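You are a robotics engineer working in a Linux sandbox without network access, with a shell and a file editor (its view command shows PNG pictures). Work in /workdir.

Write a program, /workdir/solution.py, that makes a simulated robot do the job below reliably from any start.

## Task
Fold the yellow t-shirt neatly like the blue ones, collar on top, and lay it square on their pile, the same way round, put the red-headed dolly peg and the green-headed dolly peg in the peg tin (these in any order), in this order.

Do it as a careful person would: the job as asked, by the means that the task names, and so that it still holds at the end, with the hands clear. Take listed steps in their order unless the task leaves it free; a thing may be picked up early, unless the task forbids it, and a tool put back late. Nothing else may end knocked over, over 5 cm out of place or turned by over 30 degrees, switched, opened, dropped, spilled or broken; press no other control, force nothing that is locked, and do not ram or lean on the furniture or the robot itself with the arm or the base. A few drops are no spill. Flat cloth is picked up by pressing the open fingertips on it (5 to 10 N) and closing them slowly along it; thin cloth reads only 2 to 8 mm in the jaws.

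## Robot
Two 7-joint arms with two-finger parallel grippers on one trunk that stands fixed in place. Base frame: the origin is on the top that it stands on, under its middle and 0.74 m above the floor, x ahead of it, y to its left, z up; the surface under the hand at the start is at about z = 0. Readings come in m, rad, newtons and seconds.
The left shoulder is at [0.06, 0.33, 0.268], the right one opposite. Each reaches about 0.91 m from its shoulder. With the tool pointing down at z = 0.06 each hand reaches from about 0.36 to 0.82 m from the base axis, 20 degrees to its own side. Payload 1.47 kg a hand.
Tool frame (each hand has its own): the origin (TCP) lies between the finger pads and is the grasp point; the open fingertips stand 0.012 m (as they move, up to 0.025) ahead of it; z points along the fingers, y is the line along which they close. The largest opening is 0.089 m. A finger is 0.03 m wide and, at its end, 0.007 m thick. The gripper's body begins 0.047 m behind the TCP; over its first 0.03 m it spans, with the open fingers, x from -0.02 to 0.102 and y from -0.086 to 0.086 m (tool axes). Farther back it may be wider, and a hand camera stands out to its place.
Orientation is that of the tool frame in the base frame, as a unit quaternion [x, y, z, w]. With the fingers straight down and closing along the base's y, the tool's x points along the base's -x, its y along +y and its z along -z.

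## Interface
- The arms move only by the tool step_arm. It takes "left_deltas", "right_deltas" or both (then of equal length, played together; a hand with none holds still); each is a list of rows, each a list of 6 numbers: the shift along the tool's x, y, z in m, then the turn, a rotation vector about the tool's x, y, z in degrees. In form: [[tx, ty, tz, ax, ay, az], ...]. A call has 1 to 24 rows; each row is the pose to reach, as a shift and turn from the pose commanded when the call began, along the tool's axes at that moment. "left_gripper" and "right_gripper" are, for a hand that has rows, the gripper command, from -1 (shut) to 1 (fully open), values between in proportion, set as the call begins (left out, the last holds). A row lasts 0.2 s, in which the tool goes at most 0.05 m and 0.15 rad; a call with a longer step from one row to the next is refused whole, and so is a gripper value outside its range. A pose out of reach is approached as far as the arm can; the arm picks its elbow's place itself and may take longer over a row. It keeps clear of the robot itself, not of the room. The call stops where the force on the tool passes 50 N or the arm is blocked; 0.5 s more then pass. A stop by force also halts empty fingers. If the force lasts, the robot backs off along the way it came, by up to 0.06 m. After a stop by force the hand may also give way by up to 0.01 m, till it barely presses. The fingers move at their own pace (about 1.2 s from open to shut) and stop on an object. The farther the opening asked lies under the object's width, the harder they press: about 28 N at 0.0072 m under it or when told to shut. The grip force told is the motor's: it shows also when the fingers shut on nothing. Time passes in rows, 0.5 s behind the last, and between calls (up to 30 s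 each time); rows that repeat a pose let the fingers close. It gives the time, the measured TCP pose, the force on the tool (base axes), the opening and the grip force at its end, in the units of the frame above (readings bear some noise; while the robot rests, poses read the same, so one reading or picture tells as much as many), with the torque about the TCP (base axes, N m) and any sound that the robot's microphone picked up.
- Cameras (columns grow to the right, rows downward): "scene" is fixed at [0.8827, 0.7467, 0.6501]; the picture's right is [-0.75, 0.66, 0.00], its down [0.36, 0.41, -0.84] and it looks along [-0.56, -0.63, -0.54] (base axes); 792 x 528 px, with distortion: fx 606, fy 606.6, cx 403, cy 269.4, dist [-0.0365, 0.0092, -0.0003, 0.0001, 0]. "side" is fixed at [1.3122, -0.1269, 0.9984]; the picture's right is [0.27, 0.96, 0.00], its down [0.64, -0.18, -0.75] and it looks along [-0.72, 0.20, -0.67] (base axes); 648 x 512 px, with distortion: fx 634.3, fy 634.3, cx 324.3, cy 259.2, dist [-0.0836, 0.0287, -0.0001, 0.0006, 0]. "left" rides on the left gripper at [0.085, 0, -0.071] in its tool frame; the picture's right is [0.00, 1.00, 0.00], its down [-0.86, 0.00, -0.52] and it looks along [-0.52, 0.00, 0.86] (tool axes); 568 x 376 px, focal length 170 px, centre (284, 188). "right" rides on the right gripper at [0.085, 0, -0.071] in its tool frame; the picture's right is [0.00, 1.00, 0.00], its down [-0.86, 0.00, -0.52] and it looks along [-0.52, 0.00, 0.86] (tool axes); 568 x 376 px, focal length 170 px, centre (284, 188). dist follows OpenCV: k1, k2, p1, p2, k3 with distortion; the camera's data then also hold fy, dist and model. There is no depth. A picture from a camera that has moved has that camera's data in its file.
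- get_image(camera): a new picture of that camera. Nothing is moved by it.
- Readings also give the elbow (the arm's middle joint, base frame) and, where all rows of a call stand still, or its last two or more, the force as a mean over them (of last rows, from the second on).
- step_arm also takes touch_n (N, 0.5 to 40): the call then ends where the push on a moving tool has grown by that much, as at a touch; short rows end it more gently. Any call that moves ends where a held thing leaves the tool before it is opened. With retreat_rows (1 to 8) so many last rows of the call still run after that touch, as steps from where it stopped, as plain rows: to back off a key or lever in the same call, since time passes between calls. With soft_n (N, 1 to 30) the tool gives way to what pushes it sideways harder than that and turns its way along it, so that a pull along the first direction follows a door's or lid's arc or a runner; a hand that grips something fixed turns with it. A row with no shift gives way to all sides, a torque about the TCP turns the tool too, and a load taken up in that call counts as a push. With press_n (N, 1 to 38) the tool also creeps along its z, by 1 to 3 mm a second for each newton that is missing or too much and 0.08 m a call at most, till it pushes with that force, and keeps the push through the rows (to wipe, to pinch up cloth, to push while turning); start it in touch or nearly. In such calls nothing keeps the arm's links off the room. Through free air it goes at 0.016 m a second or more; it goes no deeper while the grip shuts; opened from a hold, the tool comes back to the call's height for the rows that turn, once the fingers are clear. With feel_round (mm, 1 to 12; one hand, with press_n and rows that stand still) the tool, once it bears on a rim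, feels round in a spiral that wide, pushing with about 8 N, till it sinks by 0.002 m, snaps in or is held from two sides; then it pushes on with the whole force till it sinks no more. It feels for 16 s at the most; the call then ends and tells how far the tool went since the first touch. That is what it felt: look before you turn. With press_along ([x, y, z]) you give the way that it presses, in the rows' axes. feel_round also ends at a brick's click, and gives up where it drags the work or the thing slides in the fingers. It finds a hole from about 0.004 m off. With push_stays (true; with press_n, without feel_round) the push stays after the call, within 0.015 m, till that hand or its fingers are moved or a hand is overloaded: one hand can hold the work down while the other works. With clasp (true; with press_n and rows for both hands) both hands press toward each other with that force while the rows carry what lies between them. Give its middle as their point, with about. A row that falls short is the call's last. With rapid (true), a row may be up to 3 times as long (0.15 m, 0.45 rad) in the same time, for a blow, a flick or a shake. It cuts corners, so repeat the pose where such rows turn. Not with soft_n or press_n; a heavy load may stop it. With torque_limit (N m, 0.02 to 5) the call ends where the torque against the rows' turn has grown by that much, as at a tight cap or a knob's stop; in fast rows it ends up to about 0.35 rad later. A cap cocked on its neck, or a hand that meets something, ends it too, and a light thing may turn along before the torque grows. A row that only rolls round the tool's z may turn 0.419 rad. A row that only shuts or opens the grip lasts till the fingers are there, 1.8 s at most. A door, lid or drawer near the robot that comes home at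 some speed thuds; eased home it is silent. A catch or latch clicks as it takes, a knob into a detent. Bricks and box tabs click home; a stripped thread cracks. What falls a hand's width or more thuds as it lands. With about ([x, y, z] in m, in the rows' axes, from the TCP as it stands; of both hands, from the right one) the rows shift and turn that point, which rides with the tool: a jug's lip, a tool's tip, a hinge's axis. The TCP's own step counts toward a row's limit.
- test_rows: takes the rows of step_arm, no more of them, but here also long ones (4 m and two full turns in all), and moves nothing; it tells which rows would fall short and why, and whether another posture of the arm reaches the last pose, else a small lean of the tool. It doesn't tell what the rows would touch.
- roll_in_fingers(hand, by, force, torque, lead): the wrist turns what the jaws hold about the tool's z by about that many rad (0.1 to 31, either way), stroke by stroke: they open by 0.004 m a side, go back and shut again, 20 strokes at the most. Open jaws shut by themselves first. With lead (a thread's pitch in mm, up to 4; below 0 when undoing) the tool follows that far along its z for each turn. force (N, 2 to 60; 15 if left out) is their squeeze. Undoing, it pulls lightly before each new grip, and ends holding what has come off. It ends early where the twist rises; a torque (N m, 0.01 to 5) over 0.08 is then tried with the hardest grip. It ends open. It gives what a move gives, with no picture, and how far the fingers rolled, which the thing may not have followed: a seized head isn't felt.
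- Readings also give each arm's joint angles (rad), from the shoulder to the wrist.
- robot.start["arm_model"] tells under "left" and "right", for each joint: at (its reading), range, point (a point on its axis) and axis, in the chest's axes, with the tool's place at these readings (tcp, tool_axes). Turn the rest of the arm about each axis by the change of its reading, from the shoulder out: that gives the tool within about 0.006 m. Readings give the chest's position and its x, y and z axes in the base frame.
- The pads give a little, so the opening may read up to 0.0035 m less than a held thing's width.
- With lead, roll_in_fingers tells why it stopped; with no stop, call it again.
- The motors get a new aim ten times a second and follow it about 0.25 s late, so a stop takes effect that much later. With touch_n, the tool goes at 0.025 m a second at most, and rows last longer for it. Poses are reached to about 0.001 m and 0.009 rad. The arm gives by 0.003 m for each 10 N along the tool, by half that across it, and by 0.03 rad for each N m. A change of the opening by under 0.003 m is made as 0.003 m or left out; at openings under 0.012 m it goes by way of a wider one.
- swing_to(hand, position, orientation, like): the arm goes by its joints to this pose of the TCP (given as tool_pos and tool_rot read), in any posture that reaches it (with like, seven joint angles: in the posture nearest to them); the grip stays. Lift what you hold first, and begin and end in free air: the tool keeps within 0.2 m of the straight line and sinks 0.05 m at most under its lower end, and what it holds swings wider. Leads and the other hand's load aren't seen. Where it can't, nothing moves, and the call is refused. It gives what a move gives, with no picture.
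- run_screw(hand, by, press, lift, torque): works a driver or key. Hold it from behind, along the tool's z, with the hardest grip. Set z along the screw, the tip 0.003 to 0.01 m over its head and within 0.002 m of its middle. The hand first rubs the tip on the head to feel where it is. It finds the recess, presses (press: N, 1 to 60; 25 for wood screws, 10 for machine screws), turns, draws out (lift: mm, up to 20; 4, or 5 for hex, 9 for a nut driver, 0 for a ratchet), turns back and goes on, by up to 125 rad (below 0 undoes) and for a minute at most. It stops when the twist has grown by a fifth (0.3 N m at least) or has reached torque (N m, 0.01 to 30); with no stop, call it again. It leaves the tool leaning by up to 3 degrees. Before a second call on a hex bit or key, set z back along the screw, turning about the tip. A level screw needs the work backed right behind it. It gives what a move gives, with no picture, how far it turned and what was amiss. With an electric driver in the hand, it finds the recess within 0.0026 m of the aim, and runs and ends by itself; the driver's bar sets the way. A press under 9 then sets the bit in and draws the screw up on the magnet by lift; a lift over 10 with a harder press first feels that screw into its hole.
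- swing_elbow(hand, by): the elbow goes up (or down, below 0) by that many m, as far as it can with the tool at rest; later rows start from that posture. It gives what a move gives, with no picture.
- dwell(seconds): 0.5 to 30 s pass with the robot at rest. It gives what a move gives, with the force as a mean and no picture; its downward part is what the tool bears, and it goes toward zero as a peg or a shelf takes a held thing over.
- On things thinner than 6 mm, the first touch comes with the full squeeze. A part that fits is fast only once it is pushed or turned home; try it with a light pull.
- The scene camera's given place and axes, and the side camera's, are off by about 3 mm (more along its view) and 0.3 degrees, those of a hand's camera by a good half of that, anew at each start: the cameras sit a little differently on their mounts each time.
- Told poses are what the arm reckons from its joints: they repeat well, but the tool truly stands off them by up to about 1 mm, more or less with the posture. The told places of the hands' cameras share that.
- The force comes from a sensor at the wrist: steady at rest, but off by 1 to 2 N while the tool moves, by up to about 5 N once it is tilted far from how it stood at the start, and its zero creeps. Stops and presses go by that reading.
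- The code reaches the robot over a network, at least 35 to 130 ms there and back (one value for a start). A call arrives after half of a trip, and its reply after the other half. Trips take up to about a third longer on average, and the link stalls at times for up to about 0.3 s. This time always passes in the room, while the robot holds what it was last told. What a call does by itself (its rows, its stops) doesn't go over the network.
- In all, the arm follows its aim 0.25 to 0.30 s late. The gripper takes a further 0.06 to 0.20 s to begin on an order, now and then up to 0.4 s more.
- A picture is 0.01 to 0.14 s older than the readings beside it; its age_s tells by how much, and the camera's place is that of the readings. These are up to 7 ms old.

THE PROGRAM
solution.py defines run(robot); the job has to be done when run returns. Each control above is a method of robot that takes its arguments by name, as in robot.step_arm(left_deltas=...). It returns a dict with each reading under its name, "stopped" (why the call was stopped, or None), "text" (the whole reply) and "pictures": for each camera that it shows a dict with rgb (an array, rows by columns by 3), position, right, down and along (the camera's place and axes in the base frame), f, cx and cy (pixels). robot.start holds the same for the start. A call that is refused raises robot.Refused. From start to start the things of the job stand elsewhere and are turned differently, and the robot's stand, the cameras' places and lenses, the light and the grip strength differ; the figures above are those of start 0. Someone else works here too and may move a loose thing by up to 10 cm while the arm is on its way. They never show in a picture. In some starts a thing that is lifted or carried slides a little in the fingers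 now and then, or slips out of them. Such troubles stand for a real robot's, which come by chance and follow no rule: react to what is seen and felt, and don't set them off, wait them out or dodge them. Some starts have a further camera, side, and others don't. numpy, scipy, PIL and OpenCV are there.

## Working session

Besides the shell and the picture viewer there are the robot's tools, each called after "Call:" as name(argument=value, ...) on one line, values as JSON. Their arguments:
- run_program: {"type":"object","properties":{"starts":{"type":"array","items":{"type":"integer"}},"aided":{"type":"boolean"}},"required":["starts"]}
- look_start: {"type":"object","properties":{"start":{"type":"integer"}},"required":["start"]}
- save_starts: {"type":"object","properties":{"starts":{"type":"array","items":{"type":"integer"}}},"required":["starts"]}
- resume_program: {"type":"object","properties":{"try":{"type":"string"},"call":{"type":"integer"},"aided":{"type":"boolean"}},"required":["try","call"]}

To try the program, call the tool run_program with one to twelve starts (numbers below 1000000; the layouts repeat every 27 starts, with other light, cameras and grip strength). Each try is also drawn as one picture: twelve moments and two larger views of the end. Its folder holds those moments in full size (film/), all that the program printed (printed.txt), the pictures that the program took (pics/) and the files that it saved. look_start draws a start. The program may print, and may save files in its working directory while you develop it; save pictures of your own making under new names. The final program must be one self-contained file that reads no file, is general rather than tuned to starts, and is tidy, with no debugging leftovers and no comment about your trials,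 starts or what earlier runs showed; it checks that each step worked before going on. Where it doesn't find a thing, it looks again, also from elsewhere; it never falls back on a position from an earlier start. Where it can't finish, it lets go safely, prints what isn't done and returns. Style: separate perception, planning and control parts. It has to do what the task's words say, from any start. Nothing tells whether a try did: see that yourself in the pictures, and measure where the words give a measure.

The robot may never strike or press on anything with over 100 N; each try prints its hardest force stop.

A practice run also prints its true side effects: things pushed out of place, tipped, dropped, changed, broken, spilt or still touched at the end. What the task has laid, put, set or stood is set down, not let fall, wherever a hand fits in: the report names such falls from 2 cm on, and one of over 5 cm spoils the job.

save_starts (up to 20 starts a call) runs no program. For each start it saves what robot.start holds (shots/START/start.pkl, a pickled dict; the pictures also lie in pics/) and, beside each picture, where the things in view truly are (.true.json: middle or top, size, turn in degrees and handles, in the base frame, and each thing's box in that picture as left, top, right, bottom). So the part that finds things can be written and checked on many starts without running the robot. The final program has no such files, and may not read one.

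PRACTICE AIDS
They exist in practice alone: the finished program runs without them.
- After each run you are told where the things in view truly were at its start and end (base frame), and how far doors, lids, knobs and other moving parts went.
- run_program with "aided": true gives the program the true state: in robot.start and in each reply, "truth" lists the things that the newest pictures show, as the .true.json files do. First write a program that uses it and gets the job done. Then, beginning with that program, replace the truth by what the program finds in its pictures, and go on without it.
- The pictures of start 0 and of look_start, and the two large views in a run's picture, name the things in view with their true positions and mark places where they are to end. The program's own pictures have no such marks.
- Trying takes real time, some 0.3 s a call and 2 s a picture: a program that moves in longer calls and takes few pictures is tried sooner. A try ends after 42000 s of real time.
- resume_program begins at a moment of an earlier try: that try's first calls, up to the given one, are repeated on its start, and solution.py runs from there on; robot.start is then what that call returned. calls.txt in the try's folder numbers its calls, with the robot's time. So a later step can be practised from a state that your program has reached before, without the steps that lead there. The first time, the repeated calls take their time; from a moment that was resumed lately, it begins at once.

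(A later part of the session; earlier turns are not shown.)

```bash
cd /workdir && cat src/1_geometry.py src/2_perception.py
```

```text
"""Fold the yellow t-shirt, lay it on the pile of blue ones, then put both dolly pegs in the tin.

The shirt is stretched out by its sleeves, laid flat on its front by its hem, folded in from both
sides and then in half, turned round on the table, and carried to the pile with both hands.

Lengths are metres in the base frame, angles are degrees. A pose is the array
[x, y, z, yaw, lean_x, lean_y]: the tool turned by yaw about the vertical and then tipped from
straight down, so that its fingers point along the lean. The fingers close across the yaw, and the
hand's camera sits on the side opposite to it.
"""
from dataclasses import dataclass

import cv2
import numpy as np
from scipy import ndimage, stats
from scipy.spatial.transform import Rotation

HANDS = ('left', 'right')
SHOULDER = {'left': np.array([0.06, 0.33, 0.268]), 'right': np.array([0.06, -0.33, 0.268])}
AHEAD = np.array([1.0, 0.0])
FULL_OPENING = 0.089
FINGERTIP = 0.025  # how far the nearly shut fingertips stand ahead of the tool's origin
GRIPPER_ROW = 310  # below this row, a hand camera's picture shows the gripper's white body

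SHIRT_LENGTH, SHIRT_WIDTH, COLLAR_WIDTH = 0.437, 0.32, 0.104
PRINT_TO_COLLAR = 0.158
FOLD_LOSS = 0.027  # the length of cloth that goes into the round of a thick fold
PILE_TOP, PILE_AREA = 0.05, 0.041
TIN_LENGTH, TIN_WIDTH, TIN_RIM, TIN_FLOOR = 0.125, 0.085, 0.053, 0.012
PEG_LENGTH, PEG_WIDTH, PEG_HEIGHT = 0.09, 0.016, 0.016
PEG_HEAD = 0.037  # from a peg's middle to that of its head
PEG_COLOURS = ('red', 'green')


class Trouble(Exception):
    """A step did not work out."""


# ======================================================================================= geometry

def unit(vector):
    return np.asarray(vector, float) / np.linalg.norm(vector)


def heading(vector):
    return float(np.degrees(np.arctan2(vector[1], vector[0])))


def direction(angle):
    return np.array([np.cos(np.radians(angle)), np.sin(np.radians(angle))])


def left_of(vector):
    return np.array([-vector[1], vector[0]])


def near_angle(angle, reference, period=360):
    """The equivalent of an angle that lies nearest to the reference."""
    return reference + (angle - reference + period / 2) % period - period / 2


@dataclass
class Box:
    """A level rectangle; its length runs along the axis."""
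    centre: np.ndarray
    axis: np.ndarray
    length: float
    width: float

    def at(self, along, across=0.0):
        return self.centre + along * self.axis + across * left_of(self.axis)

    def local(self, points):
        return (points - self.centre) @ np.array([self.axis, left_of(self.axis)]).T

    def distance(self, points):
        """Distance from the outline, negative inside."""
        beyond = np.abs(self.local(points)) - [self.length / 2, self.width / 2]
        return np.linalg.norm(np.maximum(beyond, 0), axis=-1) + np.minimum(beyond.max(axis=-1), 0)


def pose(xy, z, yaw, lean=(0, 0)):
    return np.array([xy[0], xy[1], z, yaw, lean[0], lean[1]], float)


def shifted(start, xy=(0, 0), z=0.0):
    return start + pose(xy, z, 0)


def lean_rotation(lean):
    return Rotation.from_rotvec([lean[1], -lean[0], 0], degrees=True)


def orientation(tool):
    fingers_down = Rotation.from_euler('y', 180, degrees=True)
    return lean_rotation(tool[4:]) * Rotation.from_euler('z', tool[3], degrees=True) * fingers_down


def bearing(hand, xy):
    return heading(xy[:2] - SHOULDER[hand][:2])


# ===================================================================================== perception

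class TopView:
    """A hand camera's picture laid onto a level plane.

    red and blue are log ratios to green, light is log green. All three are taken relative to the
    table top in the same picture, which cancels exposure and colour cast.
    """

    def __init__(self, picture, height, around=None, radius=0.15, cell=0.002):
        low, high = ((0.0, -0.65), (0.85, 0.8)) if around is None else (around - radius, around + radius)
        self.cell = cell
        self.points = np.dstack(np.meshgrid(np.arange(low[0], high[0], cell),
                                            np.arange(low[1], high[1], cell), indexing='ij'))
        rays = np.dstack([self.points, np.full(self.points.shape[:2], height)]) - picture['position']
        depth = np.maximum(rays @ picture['along'], 1e-6)
        column = (picture['f'] * (rays @ picture['right']) / depth + picture['cx']).astype('f4')
        row = (picture['f'] * (rays @ picture['down']) / depth + picture['cy']).astype('f4')
        rows, columns = picture['rgb'].shape[:2]
        self.seen = (column >= 0) & (column <= columns - 1) & (row >= 0) & (row <= rows - 1)
        colours = cv2.remap(self._relative_colours(picture['rgb']), column, row, cv2.INTER_LINEAR)
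        self.red, self.blue, self.light = np.moveaxis(colours, -1, 0)

    @staticmethod
    def _relative_colours(rgb):
        red, green, blue = np.moveaxis(np.log(cv2.GaussianBlur(rgb.astype('f4'), (0, 0), 0.7) + 4), -1, 0)
        colours = np.dstack([red - green, blue - green, green])
        sample = colours[::3, ::3].reshape(-1, 3)
        table = sample[(sample[:, 0] < -0.15) & (sample[:, 1] < 0.06) & (sample[:, 1] > -0.3)]
        if len(table) < 100:
            raise Trouble('the table top is not in view')
        return colours - np.median(table, axis=0)

    def bare_table(self):
        return self.seen & (np.abs(self.red) < 0.19) & (np.abs(self.blue) < 0.16)

    def plain_ground(self):
        """1 where there is neither wood nor wicker, yellow cloth or floor."""
        return (self.seen & (self.red - self.blue < 0.5)).astype(float)

    def sample(self, layer, points):
        index = (points - self.points[0, 0]) / self.cell
        return ndimage.map_coordinates(layer, np.moveaxis(index, -1, 0), order=1)


def opened(mask, size):
    return cv2.morphologyEx(mask.astype('u1'), cv2.MORPH_OPEN, np.ones((size, size), 'u1')) > 0


def grown(mask, size):
    return cv2.dilate(mask.astype('u1'), np.ones((size, size), 'u1')) > 0


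def blobs(view, mask, smallest, largest=np.inf):
    """The connected parts of a mask within a range of areas, largest first."""
    _, labels, sizes, _ = cv2.connectedComponentsWithStats(mask.astype('u1'))
    areas = sizes[1:, cv2.CC_STAT_AREA] * view.cell ** 2
    return [labels == index + 1 for index in np.argsort(-areas) if smallest <= areas[index] <= largest]


def extent(points, origin, way, half_width=0.012):
    """How far the points reach from the origin in a narrow lane along the given way."""
    along, across = Box(origin, way, 0, 0).local(points).T
    lane = along[np.abs(across) < half_width]
    return float(np.percentile(lane, 99.5)) if len(lane) else 0.0


def fit_edge(points, origin, way, span):
    """The distance from the origin of the edge that faces the given way, and the angle it is turned by."""
    lanes = np.linspace(-span / 2, span / 2, 9)
    reach = [extent(points, origin + lane * left_of(way), way, span / 16) for lane in lanes]
    slope, offset = stats.siegelslopes(reach, lanes)
    return offset, -np.degrees(np.arctan(slope))


def fit_box(points, axis, spread=30):
    """The rectangle that the points fill, spurs left out; its axis is within the spread of the given one."""
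    sample = points[::max(1, len(points) // 3000) | 1]

    def box_at(angle):
        frame = Box(np.zeros(2), direction(angle), 0, 0)
        low, high = np.percentile(frame.local(sample), [1.5, 98.5], axis=0)
        return Box(frame.at(*(low + high) / 2), frame.axis, *(high - low) / 0.97)

    boxes = (box_at(heading(axis) + turn) for turn in np.arange(-spread, spread + 1, 3))
    box = min(boxes, key=lambda box: box.length * box.width)
    turns = [fit_edge(points, box.centre, side * left_of(box.axis), 0.7 * box.length)[1] for side in (1, -1)]
    return box_at(heading(box.axis) + np.clip(np.mean(turns), -6, 6))


def extreme(points, way):
    reach = points @ way
    return points[reach > reach.max() - 0.002].mean(axis=0)


@dataclass
class Cloth:
    """The yellow shirt's footprint, and the middle of the print on its front if that shows."""
    points: np.ndarray
    area: float
    print_at: np.ndarray


def cloth_mask(view):
    """The largest patch of yellow, with its creases and its print. Wood and wicker are redder."""
    yellow = opened((view.blue < np.minimum(-0.33, -0.78 * view.red)) & (view.red > 0.2), 3)
    patches = blobs(view, ~opened(~yellow, 5), 0.005)
    return ndimage.binary_fill_holes(patches[0]) if patches else np.zeros_like(view.seen)


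def find_cloth(picture, height):
    view = TopView(picture, height)
    mask = cloth_mask(view)
    if not mask.any():
        return None
    prints = blobs(view, mask & (view.red > 0.9), 0.001)
    return Cloth(view.points[mask], mask.sum() * view.cell ** 2, view.points[prints[0]].mean(axis=0) if prints else None)


def corner_at(cloth, tip):
    """A corner of the footprint and the way that it points."""
    corner = cloth.points[np.linalg.norm(cloth.points - tip, axis=1) < 0.028]
    return tip, unit(tip - corner.mean(axis=0))


def find_tips(cloth):
    """The two corners of a heap that lie farthest apart, the right or near one first."""
    hull = cv2.convexHull(cloth.points.astype('f4'))[:, 0].astype(float)
    spans = np.linalg.norm(hull[:, None] - hull[None], axis=-1)
    ends = hull[list(np.unravel_index(spans.argmax(), spans.shape))]
    return [corner_at(cloth, tip) for tip in sorted(ends, key=sum)]


def find_hem(cloth):
    """The straight edge far from the robot, as a box of no length that faces outward, or None."""
    far = cloth.points[cloth.points[:, 0] > cloth.points[:, 0].max() - 0.1]
    left, right = extreme(far, direction(45)), extreme(far, direction(-45))
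    width = np.linalg.norm(left - right)
    if not 0.14 < width < SHIRT_WIDTH + 0.03:
        return None
    middle, outward = (left + right) / 2, -left_of(left - right) / width
    bulge, turn = fit_edge(cloth.points, middle - 0.05 * outward, outward, 0.8 * width)
    if abs(bulge - 0.05) > 0.02 or abs(turn) > 10 or abs(heading(outward)) > 25:
        return None
    return Box(middle, outward, 0, width)


def find_body(cloth):
    """The shirt at full length on its front, as a box along its middle from collar to hem, or None."""
    hem = find_hem(cloth)
    if hem is None or cloth.print_at is not None:
        return None
    offset, turn = fit_edge(cloth.points, hem.at(-0.05), hem.axis, 0.8 * hem.width)
    hem = Box(hem.at(offset - 0.05), direction(heading(hem.axis) + turn), 0, hem.width)
    local = hem.local(cloth.points)
    top = local[local[:, 0] < local[:, 0].min() + 0.04]
    collar = np.array([top[:, 0].min(), top[:, 1].mean()])
    halves = [top[side * (top[:, 1] - collar[1]) > 0.015] for side in (1, -1)]
    if all(len(half) for half in halves):
        left, right = (extreme(half, -AHEAD) for half in halves)
        if abs(left[1] - right[1] - COLLAR_WIDTH) < 0.025:
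            collar = (left + right) / 2
    if abs(collar[0] + SHIRT_LENGTH) > 0.035:
        return None
    return Box(hem.at(collar[0] / 2, collar[1]), hem.axis, -collar[0], hem.width)


def side_reach(cloth, body, side):
    """How far the cloth reaches out from the body's middle line, at several places from shoulder to hem."""
    places = np.linspace(0.05 - body.length / 2, body.length / 2 - 0.02, 14)
    return np.array([extent(cloth.points, body.at(along), side * left_of(body.axis)) for along in places])


def cross_section(cloth, box, along):
    """At a place along a box: how far the cloth's middle lies left of the box's middle line, and how wide it is."""
    left, right = (extent(cloth.points, box.at(along), side * left_of(box.axis), 0.015) for side in (1, -1))
    return (left - right) / 2, left + right


def find_packet(cloth):
    """The folded shirt, front up, its axis running from the collar to the fold, or None."""
    if cloth.print_at is None:
        return None
    box = fit_box(cloth.points, cloth.print_at - cloth.points.mean(axis=0))
    if not (0.17 < box.length < 0.28 and 0.15 < box.width < 0.24 and cloth.area > 0.85 * box.length * box.width):
        return None
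    fold, _ = fit_edge(cloth.points, box.centre, box.axis, 0.75 * box.width)
    collar = np.mean([extent(cloth.points, box.at(0, side * COLLAR_WIDTH / 2), -box.axis, 0.02) for side in (1, -1)])
    return Box(box.at((fold - collar) / 2), box.axis, fold + collar, box.width)


def top_length(cloth, packet):
    """From the packet's fold to the points of its collar, which are too thin to be measured themselves."""
    return (packet.at(packet.length / 2) - cloth.print_at) @ packet.axis + PRINT_TO_COLLAR


def find_room(picture):
    """The x of the table's far edge, and points of what stands on the table besides the shirt."""
    view = TopView(picture, 0.0)
    x, y = np.moveaxis(view.points, -1, 0)
    clear = opened(view.bare_table(), 3) | grown(cloth_mask(view), 9)
    end = x[:, 0][(clear & (np.abs(y) < 0.2)).sum(axis=1) * view.cell > 0.15].max()
    taken = opened(view.seen & ~clear, 4) & (x > 0.18) & (x < end - 0.012)
    return end + 0.012, view.points[taken & grown(~taken, 3)]


def find_free_table(picture):
    """Points on the bare table, with their distances from everything else."""
    view = TopView(picture, 0.0, cell=0.004)
    free = ~opened(~view.bare_table(), 2)
    return view.points[free], ndimage.distance_transform_edt(free)[free] * view.cell


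def find_pile(picture):
    """The top blue shirt, its axis running from the collar to the fold."""
    view = TopView(picture, PILE_TOP - 0.01)
    blue = opened((view.blue - view.red > 0.25) & (view.blue > 0.1), 5)
    for mask in blobs(view, blue, 0.75 * PILE_AREA, 1.4 * PILE_AREA):
        points = view.points[ndimage.binary_fill_holes(mask)]
        box = fit_box(points, AHEAD, 45)
        if box.width > box.length:
            box = fit_box(points, left_of(box.axis), 3)
        along = box.local(points)[:, 0]
        if len(points) * view.cell ** 2 < 0.85 * box.length * box.width or np.ptp(along) > 1.35 * box.width:
            continue
        if (along > along.max() - 0.018).sum() < (along < along.min() + 0.018).sum():
            box.axis, along = -box.axis, -along
        # The thin collar points and the rounded sides read a little small.
        collar, fold = along.min() - 0.008, np.percentile(along, 99.7) + 0.002
        return Box(box.at((collar + fold) / 2), box.axis, fold - collar, box.width + 0.007)
    return None


def tin_silhouette(tin, camera):
    """What the tin covers in the plane of its rim, the outer walls that face the camera included."""
    half, nadir = np.array([tin.length, tin.width]) / 2, tin.local(camera[:2])
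    shrink = (camera[2] - TIN_RIM) / (camera[2] - TIN_FLOOR)
    low = np.minimum(-half, nadir - (half + nadir) * shrink)
    high = np.maximum(half, nadir + (half - nadir) * shrink)
    return Box(tin.at(*(low + high) / 2), tin.axis, *(high - low))


def find_tin(picture, earlier=None):
    """The tin, found by four pale sides round a warm-coloured floor; only about as it stood earlier, if given."""
    above_hand = dict(picture, rgb=picture['rgb'][:GRIPPER_ROW])
    view = TopView(above_hand, TIN_RIM, earlier and earlier.centre, radius=0.2, cell=0.003)
    pale = np.clip(2 - np.abs(view.red - 0.33) / 0.13, 0, 1) * np.clip(2 - np.abs(view.blue - 0.05) / 0.13, 0, 1)
    shine = (pale * np.clip(view.light + 0.9, 0, 1.6)).astype('f4')
    warm = (np.clip((view.red - view.blue - 0.14) / 0.1, 0, 1) * (view.blue > -0.3) * (view.red < 0.7)).astype('f4')
    offsets = np.dstack(np.meshgrid(*[np.arange(-31, 32) * view.cell] * 2, indexing='ij'))

    def match(guess, angle):
        outline = tin_silhouette(Box(guess, direction(angle), TIN_LENGTH, TIN_WIDTH), picture['position'])
        depth = outline.distance(guess + offsets)
        rim, outside, inside = (np.exp(-((depth - at) / 0.0025) ** 2) for at in (-0.003, 0.004, -0.025))
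        along, across = np.moveaxis(outline.local(guess + offsets) / [outline.length, outline.width], -1, 0)
        scores = cv2.filter2D(warm, -1, inside / inside.sum())
        for side in (along > abs(across), -along > abs(across), across > abs(along), -across > abs(along)):
            contrast = cv2.filter2D(shine, -1, side * (rim / rim[side].sum() - outside / outside[side].sum()))
            scores *= np.maximum(contrast, 0.03) ** 0.25
        return scores.max(), angle, view.points[np.unravel_index(scores.argmax(), scores.shape)]

    if earlier is None:
        _, angle, centre = max(match(np.asarray(picture['position'][:2]), angle) for angle in range(0, 180, 6))
    else:
        angle, centre = heading(earlier.axis), earlier.centre
    score, angle, centre = max(match(centre, angle + step) for step in range(-6, 7, 2))
    return Box(centre, direction(angle), TIN_LENGTH, TIN_WIDTH) if score > 0.15 else None


def head_mask(view, colour):
    return view.red > 0.8 if colour == 'red' else (view.red < -0.1) & (view.red + view.blue < -0.22)


def find_heads(view, colour):
    """The places of small balls of a peg head's colour that have plain ground round them."""
    _, _, sizes, middles = cv2.connectedComponentsWithStats(head_mask(view, colour).astype('u1'))
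    areas = sizes[:, cv2.CC_STAT_AREA] * view.cell ** 2
    heads = view.points[0, 0] + middles[(areas > 3e-5) & (areas < 6e-4), ::-1] * view.cell
    ring = 0.018 * direction(np.arange(0, 360, 20)).T
    return heads[view.sample(view.plain_ground(), heads[:, None] + ring).mean(axis=1) > 0.5]


def find_peg(picture, colour, near=None):
    """The peg with a head of this colour: a wooden bar on plain ground. Its axis points to the head."""
    view = TopView(picture, PEG_HEIGHT, near, radius=0.16, cell=0.002 if near is None else 0.001)
    wood = np.clip((view.red - view.blue - 0.3) / 0.2, 0, 1) * (view.blue > -0.38) * (view.red < 0.8)
    ground = view.plain_ground()
    angles = np.radians(np.arange(0, 360, 3))[:, None, None]
    back = np.linspace(0.012, 0.074, 14)[:, None]

    def share(layer, head, *sides):
        x = head[0] - back * np.cos(angles) - np.array(sides) * np.sin(angles)
        y = head[1] - back * np.sin(angles) + np.array(sides) * np.cos(angles)
        return view.sample(layer, np.stack([x, y], axis=-1)).mean(axis=(1, 2))

    best, found = 0.3, None
    for head in find_heads(view, colour):
        scores = share(wood, head, -0.005, 0, 0.005) * share(ground, head, -0.018) * share(ground, head, 0.018)
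        if scores.max() > best:
            best, axis = scores.max(), direction(np.degrees(angles.flat[scores.argmax()]))
            found = Box(head - PEG_HEAD * axis, axis, PEG_LENGTH, PEG_WIDTH)
    if found is None:
        return None
    body = view.points[(wood > 0.5) & (found.distance(view.points) < 0.007)]
    slope, offset = np.polyfit(*found.local(body).T, 1)
    return Box(found.at(0, offset), unit(found.at(1, slope) - found.at(0, 0)), PEG_LENGTH, PEG_WIDTH)


def find_held_head(picture, colour, tips, yaw):
    """How far along the yaw the head of the peg in the jaws is from the fingertips, or None."""
    view = TopView(picture, tips[2] + 0.004, tips[:2], radius=0.1, cell=0.001)
    lane = Box(tips[:2], direction(yaw), 2 * PEG_LENGTH, 0.024)
    heads = blobs(view, opened(head_mask(view, colour) & view.seen & (lane.distance(view.points) < 0), 3), 3e-5, 5e-4)
    if not heads:
        return None
    along = lane.local(view.points[heads[0]].mean(axis=0))[0]
    return min(along, 0.75 * along)  # beyond the fingers only the top of the head shows, and that seems farther off


def heads_in_tin(picture, tin):
    """Where the heads of the pegs in the tin lie, by colour. They look paler in the light that its walls reflect."""
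    view = TopView(picture, TIN_FLOOR + PEG_WIDTH / 2, tin.centre, radius=0.1, cell=0.001)
    inside = view.seen & (tin.distance(view.points) < 0)
    masks = {'red': (view.red > 0.7) & (view.red + view.blue > 0.65), 'green': (view.red < 0.15) & (view.red + view.blue < 0.02)}
    return {colour: view.points[head].mean(axis=0)
            for colour, mask in masks.items() for head in blobs(view, opened(mask & inside, 4), 4e-5, 4e-4)[:1]}
```

```bash
cd /workdir && cat src/4_control.py; sed -n 92,122p src/5_job.py
```

```text
# ======================================================================================== control

JAW_PACE = 0.0158  # how far the jaws open or shut in one row


class Arms:
    """Moves both arms through poses and reports what they hold."""

    def __init__(self, robot):
        self.robot = robot
        self.state = robot.start

    def pose(self, hand):
        position = np.array(self.state[hand + '_tool_pos'])
        rotation = Rotation.from_quat(self.state[hand + '_tool_rot'])
        fingers = rotation.apply([0, 0, 1])
        lean = direction(heading(fingers)) * np.degrees(np.arccos(np.clip(-fingers[2], -1, 1)))
        yaw = heading((lean_rotation(lean).inv() * rotation).apply([-1, 0, 0]))
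        last_joint = np.degrees(self.state[hand + '_joint angles'][6]) * (1 if hand == 'left' else -1)
        return pose(position, position[2], near_angle(yaw, bearing(hand, position) + 180 + last_joint), lean)

    def between_hands(self):
        return np.mean([tips_of(self.pose(hand))[:2] for hand in HANDS], axis=0)

    def width(self, hand):
        return self.state[hand + '_width']

    def push(self, hand):
        return self.state[hand + '_contact_force'][2]

    def holds_cloth(self, hand):
        return 0.001 < self.width(hand) < 0.018

    def holds_peg(self):
        return 0.009 < self.width('left') < 0.023 and self.state['left_gripper_force'] > 5

    def photo(self, hand):
        return self.robot.get_image(camera=hand)['pictures'][hand]

    def _step(self, rows, opening, **options):
        for hand, deltas in rows.items():
            options[hand + '_deltas'] = np.asarray(deltas, float).tolist()
            if opening is not None:
                options[hand + '_gripper'] = 2 * opening / FULL_OPENING - 1
        self.state = self.robot.step_arm(**options)
        return self.state['stopped']

    def _commanded(self, hand):
        """The commanded pose, which lies below the measured one while the hand presses."""
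        return shifted(self.pose(hand), z=-0.0004 * self.push(hand) if self.push(hand) > 3 else 0.0)

    def _deltas(self, hand, poses):
        start = self._commanded(hand)
        back = orientation(start).inv()
        return [np.append(back.apply(tool[:3] - start[:3]), (back * orientation(tool)).as_rotvec(degrees=True))
                for tool in poses]

    def _play(self, rows, opening, **options):
        """One call with a row for each pose."""
        stopped = self._step({hand: self._deltas(hand, poses) for hand, poses in rows.items()}, opening, **options)
        if stopped:
            raise Trouble(stopped)

    def _rows(self, way, stride, turn):
        """Cuts a way into rows, equally many for all hands. Yaws go round the last joint's stop."""
        legs = {hand: [self.pose(hand)] + [pose(tool, tool[2], near_angle(tool[3], bearing(hand, tool) + 180), tool[4:])
                                           for tool in poses] for hand, poses in way.items()}
        rows = {hand: [] for hand in way}
        count = len(next(iter(way.values())))
        for leg, longest in enumerate(np.broadcast_to(stride, count)):
            moves = {hand: poses[leg + 1] - poses[leg] for hand, poses in legs.items()}
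            parts = max(max(np.linalg.norm(move[:3]) / longest, 1.1 * np.radians(np.linalg.norm(move[3:])) / turn)
                        for move in moves.values())
            shares = np.linspace(0, 1, max(1, int(np.ceil(parts))) + 1)[1:]
            for hand, move in moves.items():
                rows[hand] += [legs[hand][leg] + share * move for share in shares]
        return rows

    def move(self, way, stride=0.045, opening=None, leeway=0.15, **options):
        """Follows a way, straying by the leeway at most. Returns True if it ended early at a touch that was asked for."""
        way = {hand: poses if isinstance(poses, list) else [poses] for hand, poses in way.items()}
        turn = 0.4 if options.get('rapid') else 0.14
        for _ in range(8):
            rows = self._rows(way, stride, turn)
            stopped = self._step({hand: self._deltas(hand, poses[:24]) for hand, poses in rows.items()},
                                 opening, **options)
            if stopped and 'touch_n' in options:
                return True
            if stopped:
                raise Trouble(stopped)
            # A call also ends at a row that falls short: go on with the rows after it.
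            gaps = sum(np.linalg.norm((np.array(poses[:24]) - self.pose(hand)) * [1, 1, 1, 2e-3, 2e-3, 2e-3], axis=1)
                       for hand, poses in rows.items())
            done = len(gaps) if gaps[-1] < 0.012 * len(way) else gaps.argmin() + 2
            way, stride = {hand: poses[done:] for hand, poses in rows.items()}, np.max(stride)
            if gaps.min() > leeway or (gaps[-1] > 0.04 and not any(way.values())):
                break
            if not any(way.values()):
                return False
        raise Trouble('a hand cannot reach its place')

    def travel(self, way, opening=None):
        self.move(way, 0.11, opening, rapid=True)

    def swing(self, hand, tool):
        """Goes to a pose in the arm's plain elbow-up posture."""
        side, turn = (1 if hand == 'left' else -1), bearing(hand, tool)
        like = [-side * np.radians(turn), -0.2, 0, 1.7, 0, 1.4, side * np.radians(near_angle(tool[3] - turn - 180, 0))]
        try:
            self.state = self.robot.swing_to(hand=hand, position=tool[:3].tolist(), like=[float(q) for q in like],
                                             orientation=orientation(tool).as_quat().tolist())
        except self.robot.Refused:
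            self.move({hand: tool})

    def stay(self, hands, rows, opening=None, **options):
        stopped = self._step({hand: np.zeros((rows, 6)) for hand in hands}, opening, **options)
        if stopped:
            raise Trouble(stopped)

    def press(self, grips, opening, force, run_up=None):
        """Comes down on the given poses and presses the fingertips on what lies there."""
        last = run_up or {hand: shifted(grip, z=0.03) for hand, grip in grips.items()}
        way = {hand: [raised(hand, last[hand], rise) for rise in (0.1, 0.04, 0)] + [grips[hand]] for hand in grips}
        self.move(way, [0.1, 0.06, 0.04, 0.025], opening, rapid=True)
        for _ in range(3):
            self.stay(grips, 3, press_n=force)
            if all(self.push(hand) > force - 3 for hand in grips):
                return
        raise Trouble('the fingertips found nothing to press on')

    def pinch(self, grips, opening, run_up=None):
        self.press(grips, opening, 7, run_up)
        self.stay(grips, 1, opening=0)
        self.check_cloth(grips)

    def _shift_with_jaws(self, shifts, travel, opening, extra_rows=0):
        """Shifts each hand in the time that its jaws take for their travel. A hand that is rolled keeps its lower finger level."""
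        shares = np.minimum(JAW_PACE / travel * np.arange(1, np.ceil(travel / JAW_PACE) + extra_rows + 1), 1)
        rises = {hand: opening / 2 * max(0.0, abs(orientation(self.pose(hand)).apply([0, 1, 0])[2]) - 0.25) for hand in shifts}
        self._play({hand: [shifted(self._commanded(hand), share * shift, share * rises[hand]) for share in shares]
                    for hand, shift in shifts.items()}, opening)

    def pinch_edges(self, grips, opening, squeeze):
        """Pinches thick edges, each hand moving by its squeeze as it shuts."""
        self.press(grips, opening, 6)
        self._shift_with_jaws(squeeze, opening, 0, 4)
        self.check_cloth(grips)

    def release_edges(self, opening, spread):
        self._shift_with_jaws(spread, opening, opening)
        self.release(spread, opening)

    def check_cloth(self, hands):
        if not all(self.holds_cloth(hand) for hand in hands):
            raise Trouble('the cloth is not in the jaws')

    def carry_cloth(self, way, stride=0.045, **options):
        self.move(way, stride, leeway=0.025, **options)
        self.check_cloth(way)

    def release(self, hands, opening, strokes=None):
        """Opens, strokes the cloth's end flat by a shift for each hand, and rises."""
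        profile = [(0, 0)] * 3 + [(1 / 3, 0), (2 / 3, 0), (1, 0)] * bool(strokes) + [(1, 0.03), (1, 0.06), (1, 0.09)]
        strokes = strokes or dict.fromkeys(hands, np.zeros(2))
        self._play({hand: [raised(hand, shifted(self.pose(hand), share * strokes[hand]), rise) for share, rise in profile]
                    for hand in hands}, opening)

    def let_go(self):
        """Sets down whatever is held, opens and rises."""
        holding = [hand for hand in HANDS if 0.001 < self.width(hand) < 0.024]
        down = {hand: shifted(self.pose(hand), z=0.015 - tips_of(self.pose(hand))[2]) for hand in holding}
        high = {hand: shifted(tool, z=0.09) for hand, tool in down.items() if self.pose(hand)[2] > tool[2] + 0.09}
        if high:
            self.move(high)
        if down:
            self.move(down, touch_n=4)
        self.release([hand for hand in HANDS if hand in holding or self.pose(hand)[2] < 0.15] or HANDS, MEDIUM)


    def is_flat(self, cloth):
        body = find_body(cloth)
        return (body is not None and body.width > SHIRT_WIDTH - 0.05 and abs(heading(body.axis)) < 10
                and cloth.area > 0.85 * SHIRT_LENGTH * SHIRT_WIDTH
                and np.linalg.norm(body.at(body.length / 2) - self.hem_place) < 0.045)

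    def spread(self, cloth):
        """One move toward a flat shirt."""
        hem = find_hem(cloth)
        if hem is not None and hem.width > 0.22 and cloth.area > 0.06:
            return self.lay_by_hem(hem)
        right_tip, left_tip = find_tips(cloth)
        plans = {'left': plan_sleeve_grip('left', *left_tip), 'right': plan_sleeve_grip('right', *right_tip)}
        if any(thing.distance(grip[:2]) < 0.01 for grip, _ in plans.values() for thing in (self.pile, self.tin)):
            return False
        if is_cramped(plans['right'][0], self.obstacles):
            return self.drag_heap(*plans['left'])
        return self.stretch_by_sleeves(plans)

    def drag_heap(self, grip, run_up):
        """Pulls the heap into the open with the left hand."""
        self.look_from({'left': shifted(run_up, z=0.15)})
        self.arms.pinch({'left': grip}, NARROW, {'left': run_up})
        pull = np.array([0.45, self.hem_place[1] + 0.12]) - grip[:2]
        pull *= min(1, 0.16 / np.linalg.norm(pull))
        self.expect_cloth(self.cloth_place + 0.6 * pull, False)
        self.arms.carry_cloth({'left': [shifted(grip, 0.2 * pull, 0.009), shifted(grip, pull, 0.007)]}, 0.03)
        self.arms.release(['left'], WIDE, {'left': 0.02 * unit(pull)})

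    def stretch_by_sleeves(self, plans):
        """Takes the heap by the two corners that stick out of it, stretches it and lays it down."""
```

```bash
cd /workdir && ls runs/034_start112 runs/034_start112/pics | head -80; tail -40 runs/034_start112/log.txt | cut -c1-260; cat dev/a_crowd.py
```

```text
runs/034_start112:
calls.txt
film
film.png
log.txt
pics
printed.txt
solution.py

runs/034_start112/pics:
000_left.json
000_left.png
000_right.json
000_right.png
000_scene.json
000_scene.png
000_side.json
000_side.png
004_left.json
004_left.png
005_right.json
005_right.png
007_left.json
007_left.png
009_left.json
009_left.png
010_left.json
010_left.png
011_left.json
011_left.png
013_left.json
013_left.png
014_left.json
014_left.png
016_left.json
016_left.png
025_left.json
025_left.png
030_left.json
030_left.png
039_left.json
039_left.png
040_left.json
040_left.png
049_left.json
049_left.png
050_left.json
050_left.png
053_left.json
053_left.png
062_left.json
062_left.png
067_left.json
067_left.png
068_left.json
068_left.png
071_left.json
071_left.png
080_left.json
080_left.png
085_left.json
085_left.png
     truth green-headed dolly peg {'centre': [0.441, 0.194, 0.074], 'yaw': -90.0, 'tilt': 90}
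   c50 photo left
       find_held_head  -0.03839904179241107 cpu 0.01
       find_tin  (0.439 0.188 a90 L0.125 W0.085) cpu 0.05
[146s t=81.7 c51] do_pegs/stow_peg/set_peg_down l:[0.45  0.195 0.046] F[ 0.1 -0.2  0.5] w15.9 q[-1.9 -0.3  2.3] r:[ 0.351 -0.2    0.27 ] F[-0.2  0.4  0.3] w88.8 q[ 0.9 -0.6 -0.4] stopped in row 4 (left hand): the force on the tool changed by as much as was ask
[150s t=84.6 c52] do_pegs/stow_peg/set_peg_down/release l:[0.45  0.194 0.135] F[ 0.1 -0.1  0.2] w22.4 q[-1.7  0.1  2.1] r:[ 0.351 -0.2    0.27 ] F[-0.1  0.4  0. ] w88.8 q[ 0.9 -0.6 -0.4] 
[152s t=86.2 c53] do_pegs/look_into_tin/search/look_from l:[0.476 0.193 0.274] F[0.2 0.2 0.2] w88.8 q[-2.2  0.4  2.7] r:[ 0.351 -0.2    0.27 ] F[0.  0.5 0.3] w88.8 q[ 0.9 -0.6 -0.4] 
     truth green-headed dolly peg {'centre': [0.45, 0.196, 0.02], 'yaw': -90.0, 'tilt': 90}
   c54 photo left
       find_tin  (0.435 0.193 a90 L0.125 W0.085) cpu 1.01
       heads_in_tin  {'green': [0.45, 0.159]} cpu 0.01
   c55 photo left
       find_peg red (0.525 0.190 a90 L0.090 W0.016) cpu 0.04
       find_peg green None cpu 0.02
   plan_peg_draw room 0.017 None
[159s t=89.8 c56] do_pegs/stow_peg/pick_peg l:[0.525 0.19  0.12 ] F[ 0.4 -0.1  0.3] w28.1 q[-2.1 -0.3  2.4] r:[ 0.351 -0.2    0.27 ] F[0.  0.5 0.2] w88.8 q[ 0.9 -0.6 -0.4] 
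   c57 photo left
       find_peg red (0.524 0.192 a90 L0.090 W0.016) cpu 0.02
[162s t=91.5 c58] do_pegs/stow_peg/pick_peg l:[0.524 0.192 0.095] F[ 0.3 -0.1  0.4] w28.1 q[-2.1 -0.3  2.4] r:[ 0.351 -0.2    0.27 ] F[0.  0.4 0.1] w88.8 q[ 0.9 -0.6 -0.4] 
[166s t=94.9 c59] do_pegs/stow_peg/pick_peg l:[0.525 0.193 0.034] F[-0.3  0.1  0.2] w27.6 q[-2.2 -0.5  2.5] r:[ 0.351 -0.2    0.27 ] F[0.  0.2 0.2] w88.8 q[ 0.9 -0.6 -0.4] stopped in row 2 (left hand): the force on the tool changed by as much as was asked; the
[170s t=96.2 c60] do_pegs/stow_peg/pick_peg l:[0.525 0.193 0.034] F[ 0.  -0.1  0.2] w15.9 q[-2.2 -0.5  2.5] r:[ 0.351 -0.2    0.27 ] F[-0.1  0.2  0.2] w88.8 q[ 0.9 -0.6 -0.4] 
[173s t=98.2 c61] do_pegs/stow_peg/pick_peg/carry_peg l:[0.524 0.194 0.147] F[0.  0.  0.3] w15.9 q[-2.1 -0.2  2.3] r:[ 0.351 -0.2    0.27 ] F[-0.1  0.6  0.4] w88.8 q[ 0.9 -0.6 -0.4] 
[176s t=99.5 c62] do_pegs/stow_peg/hover_peg/carry_peg l:[0.428 0.193 0.148] F[ 0.4 -0.2  0. ] w15.9 q[-2.   0.2  2.4] r:[ 0.351 -0.2    0.27 ] F[-0.1  0.5  0.2] w88.8 q[ 0.9 -0.6 -0.4] 
[181s t=102.0 c63] do_pegs/stow_peg/hover_peg l:[0.429 0.193 0.1  ] F[ 0.2 -0.1  0.2] w15.9 q[-1.9  0.1  2.3] r:[ 0.351 -0.2    0.27 ] F[-0.1  0.3  0.4] w88.8 q[ 0.9 -0.6 -0.4] 
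     truth red-headed dolly peg {'centre': [0.429, 0.191, 0.08], 'yaw': 90.0, 'tilt': 2}
   c64 photo left
       find_held_head  0.03596891191709841 cpu 0.01
       find_tin  (0.439 0.188 a92 L0.125 W0.085) cpu 0.05
[191s t=105.6 c65] do_pegs/stow_peg/set_peg_down l:[0.421 0.195 0.045] F[-0.1 -0.3 -0.3] w15.9 q[-1.9 -0.1  2.3] r:[ 0.351 -0.2    0.27 ] F[-0.3  0.4  0.3] w88.8 q[ 0.9 -0.6 -0.4] stopped in row 4 (left hand): the force on the tool passed its limit at 50 N (th
[194s t=107.6 c66] do_pegs/stow_peg/set_peg_down/release l:[0.421 0.194 0.135] F[0.4 0.1 0.2] w22.0 q[-1.9  0.2  2.3] r:[ 0.351 -0.2    0.27 ] F[-0.2  0.4  0.3] w88.8 q[ 0.9 -0.6 -0.4] 
     TEXT stops so far: 1, the hardest at 50 N
[196s t=109.3 c67] do_pegs/look_into_tin/search/look_from l:[0.475 0.192 0.274] F[-0.5  0.   0. ] w88.8 q[-2.2  0.4  2.7] r:[ 0.351 -0.2    0.27 ] F[-0.3  0.2  0.1] w88.8 q[ 0.9 -0.6 -0.4] 
     TEXT stops so far: 1, the hardest at 50 N
     truth red-headed dolly peg {'centre': [0.418, 0.193, 0.02], 'yaw': 90.0, 'tilt': 0}
     truth green-headed dolly peg {'centre': [0.449, 0.196, 0.02], 'yaw': -90.0, 'tilt': 90}
     truth peg tin {'centre': [0.433, 0.193, 0.031], 'yaw': 90.0, 'tilt': 0}
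   c68 photo left
       find_tin  (0.432 0.193 a90 L0.125 W0.085) cpu 0.99
       heads_in_tin  {'red': [0.417, 0.231], 'green': [0.449, 0.159]} cpu 0.01
PRINT Done: the yellow shirt lies folded on the pile, and both pegs are in the tin.
def _prologue(self):
    """draws a peg up against the tin, the pile or the other peg"""
    L = _L[0]; self.look_into_tin()
    pic = self.arms.photo('left'); pegs = {c: find_peg(pic, c) for c in PEG_COLOURS}
    mode = _MODE[L % len(_MODE)]
    c = min(pegs, key=lambda c: self.tin.distance(pegs[c].centre)); o = [k for k in pegs if k != c][0]
    if mode == 'tin':
        bed = Box(self.tin.centre + 0.078 * AHEAD, self.tin.axis, .09, .016); shift = -0.027 * AHEAD
    elif mode == 'end':
        bed = Box(self.tin.centre + [0, -0.10], left_of(self.tin.axis), .09, .016); shift = np.array([0, 0.028])
    elif mode == 'pile':
        bed = Box(np.array([self.tin.centre[0] + 0.11, self.pile.at(0, -0.16)[1]]), self.pile.axis, .09, .016); shift = np.array([0, 0.04]); c, o = o, c
    else:
        side = np.sign(left_of(pegs[o].axis) @ (np.array([self.tin.centre[0] + .11, self.tin.centre[1]]) - pegs[o].centre))
        bed = Box(pegs[o].at(0, side * 0.045), pegs[o].axis, .09, .016); shift = -side * 0.027 * left_of(pegs[o].axis)
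    say('MODE', mode, c, _fmt(bed), shift)
    for _ in range(3):
        try:
            self.pick_peg(self.search('left', lambda p: find_peg(p, c), 'peg', self.peg_lookout()), c); self.hover_peg(bed, c)
            if not self.set_peg_down(bed, bed, 0.002): raise Trouble('way')
            break
        except Trouble as t:
            say('prologue', t); self.arms.let_go()
    peg = self.search('left', lambda p: find_peg(p, c), 'peg', self.peg_lookout())
    self.draw_peg(Box(peg.centre - 0.008 * unit(shift), left_of(peg.axis), 0, 0), shift)
    say('PROLOGUE DONE')
    return True
_MODE = ['tin', 'end', 'pile', 'peg']; _L = [0]
Job.do_shirt = _prologue
_ppd = plan_peg_draw
def plan_peg_draw(peg, things, te):
    r = _ppd(peg, things, te); say('   plan_peg_draw room %.3f' % finger_room(peg, things), r and (_fmt(r[0]), r[1].round(3))); return r
def run(robot):
    _L[0] = layout_of(robot); say('layout', _L[0])
    _run(Spy(robot))
```

```bash
cd /workdir; grep -n "truth peg tin\|find_tin" runs/034_start112/log.txt | cut -c1-200; grep -n "c65" runs/034_start112/log.txt | cut -c1-900; sed -n 60,70p runs/034_start112/calls.txt | cut -c1-600; grep -l "50 N" runs/03*/log.txt runs/02*/log.txt 2>/dev/null
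```

```text
8:     truth peg tin {'centre': [0.444, 0.193, 0.031], 'yaw': 91.0, 'tilt': 0}
16:       find_tin  (0.444 0.193 a92 L0.125 W0.085) cpu 0.98
23:       find_tin  (0.441 0.193 a90 L0.125 W0.085) cpu 0.97
57:     truth peg tin {'centre': [0.438, 0.193, 0.031], 'yaw': 90.0, 'tilt': 0}
59:       find_tin  (0.435 0.193 a90 L0.125 W0.085) cpu 1.02
73:       find_tin  (0.435 0.193 a90 L0.125 W0.085) cpu 1.07
92:       find_tin  (0.439 0.188 a90 L0.125 W0.085) cpu 0.05
98:       find_tin  (0.435 0.193 a90 L0.125 W0.085) cpu 1.01
116:       find_tin  (0.439 0.188 a92 L0.125 W0.085) cpu 0.05
124:     truth peg tin {'centre': [0.433, 0.193, 0.031], 'yaw': 90.0, 'tilt': 0}
126:       find_tin  (0.432 0.193 a90 L0.125 W0.085) cpu 0.99
117:[191s t=105.6 c65] do_pegs/stow_peg/set_peg_down l:[0.421 0.195 0.045] F[-0.1 -0.3 -0.3] w15.9 q[-1.9 -0.1  2.3] r:[ 0.351 -0.2    0.27 ] F[-0.3  0.4  0.3] w88.8 q[ 0.9 -0.6 -0.4] stopped in row 4 (left hand): the force on the tool passed its limit at 50 N (the readings
60 96.2 s step_arm
61 98.2 s step_arm
62 99.5 s step_arm
63 102.0 s step_arm
64 102.2 s get_image
65 105.6 s step_arm
66 107.6 s step_arm
67 109.3 s step_arm
68 109.4 s get_image
runs/034_start112/log.txt
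```

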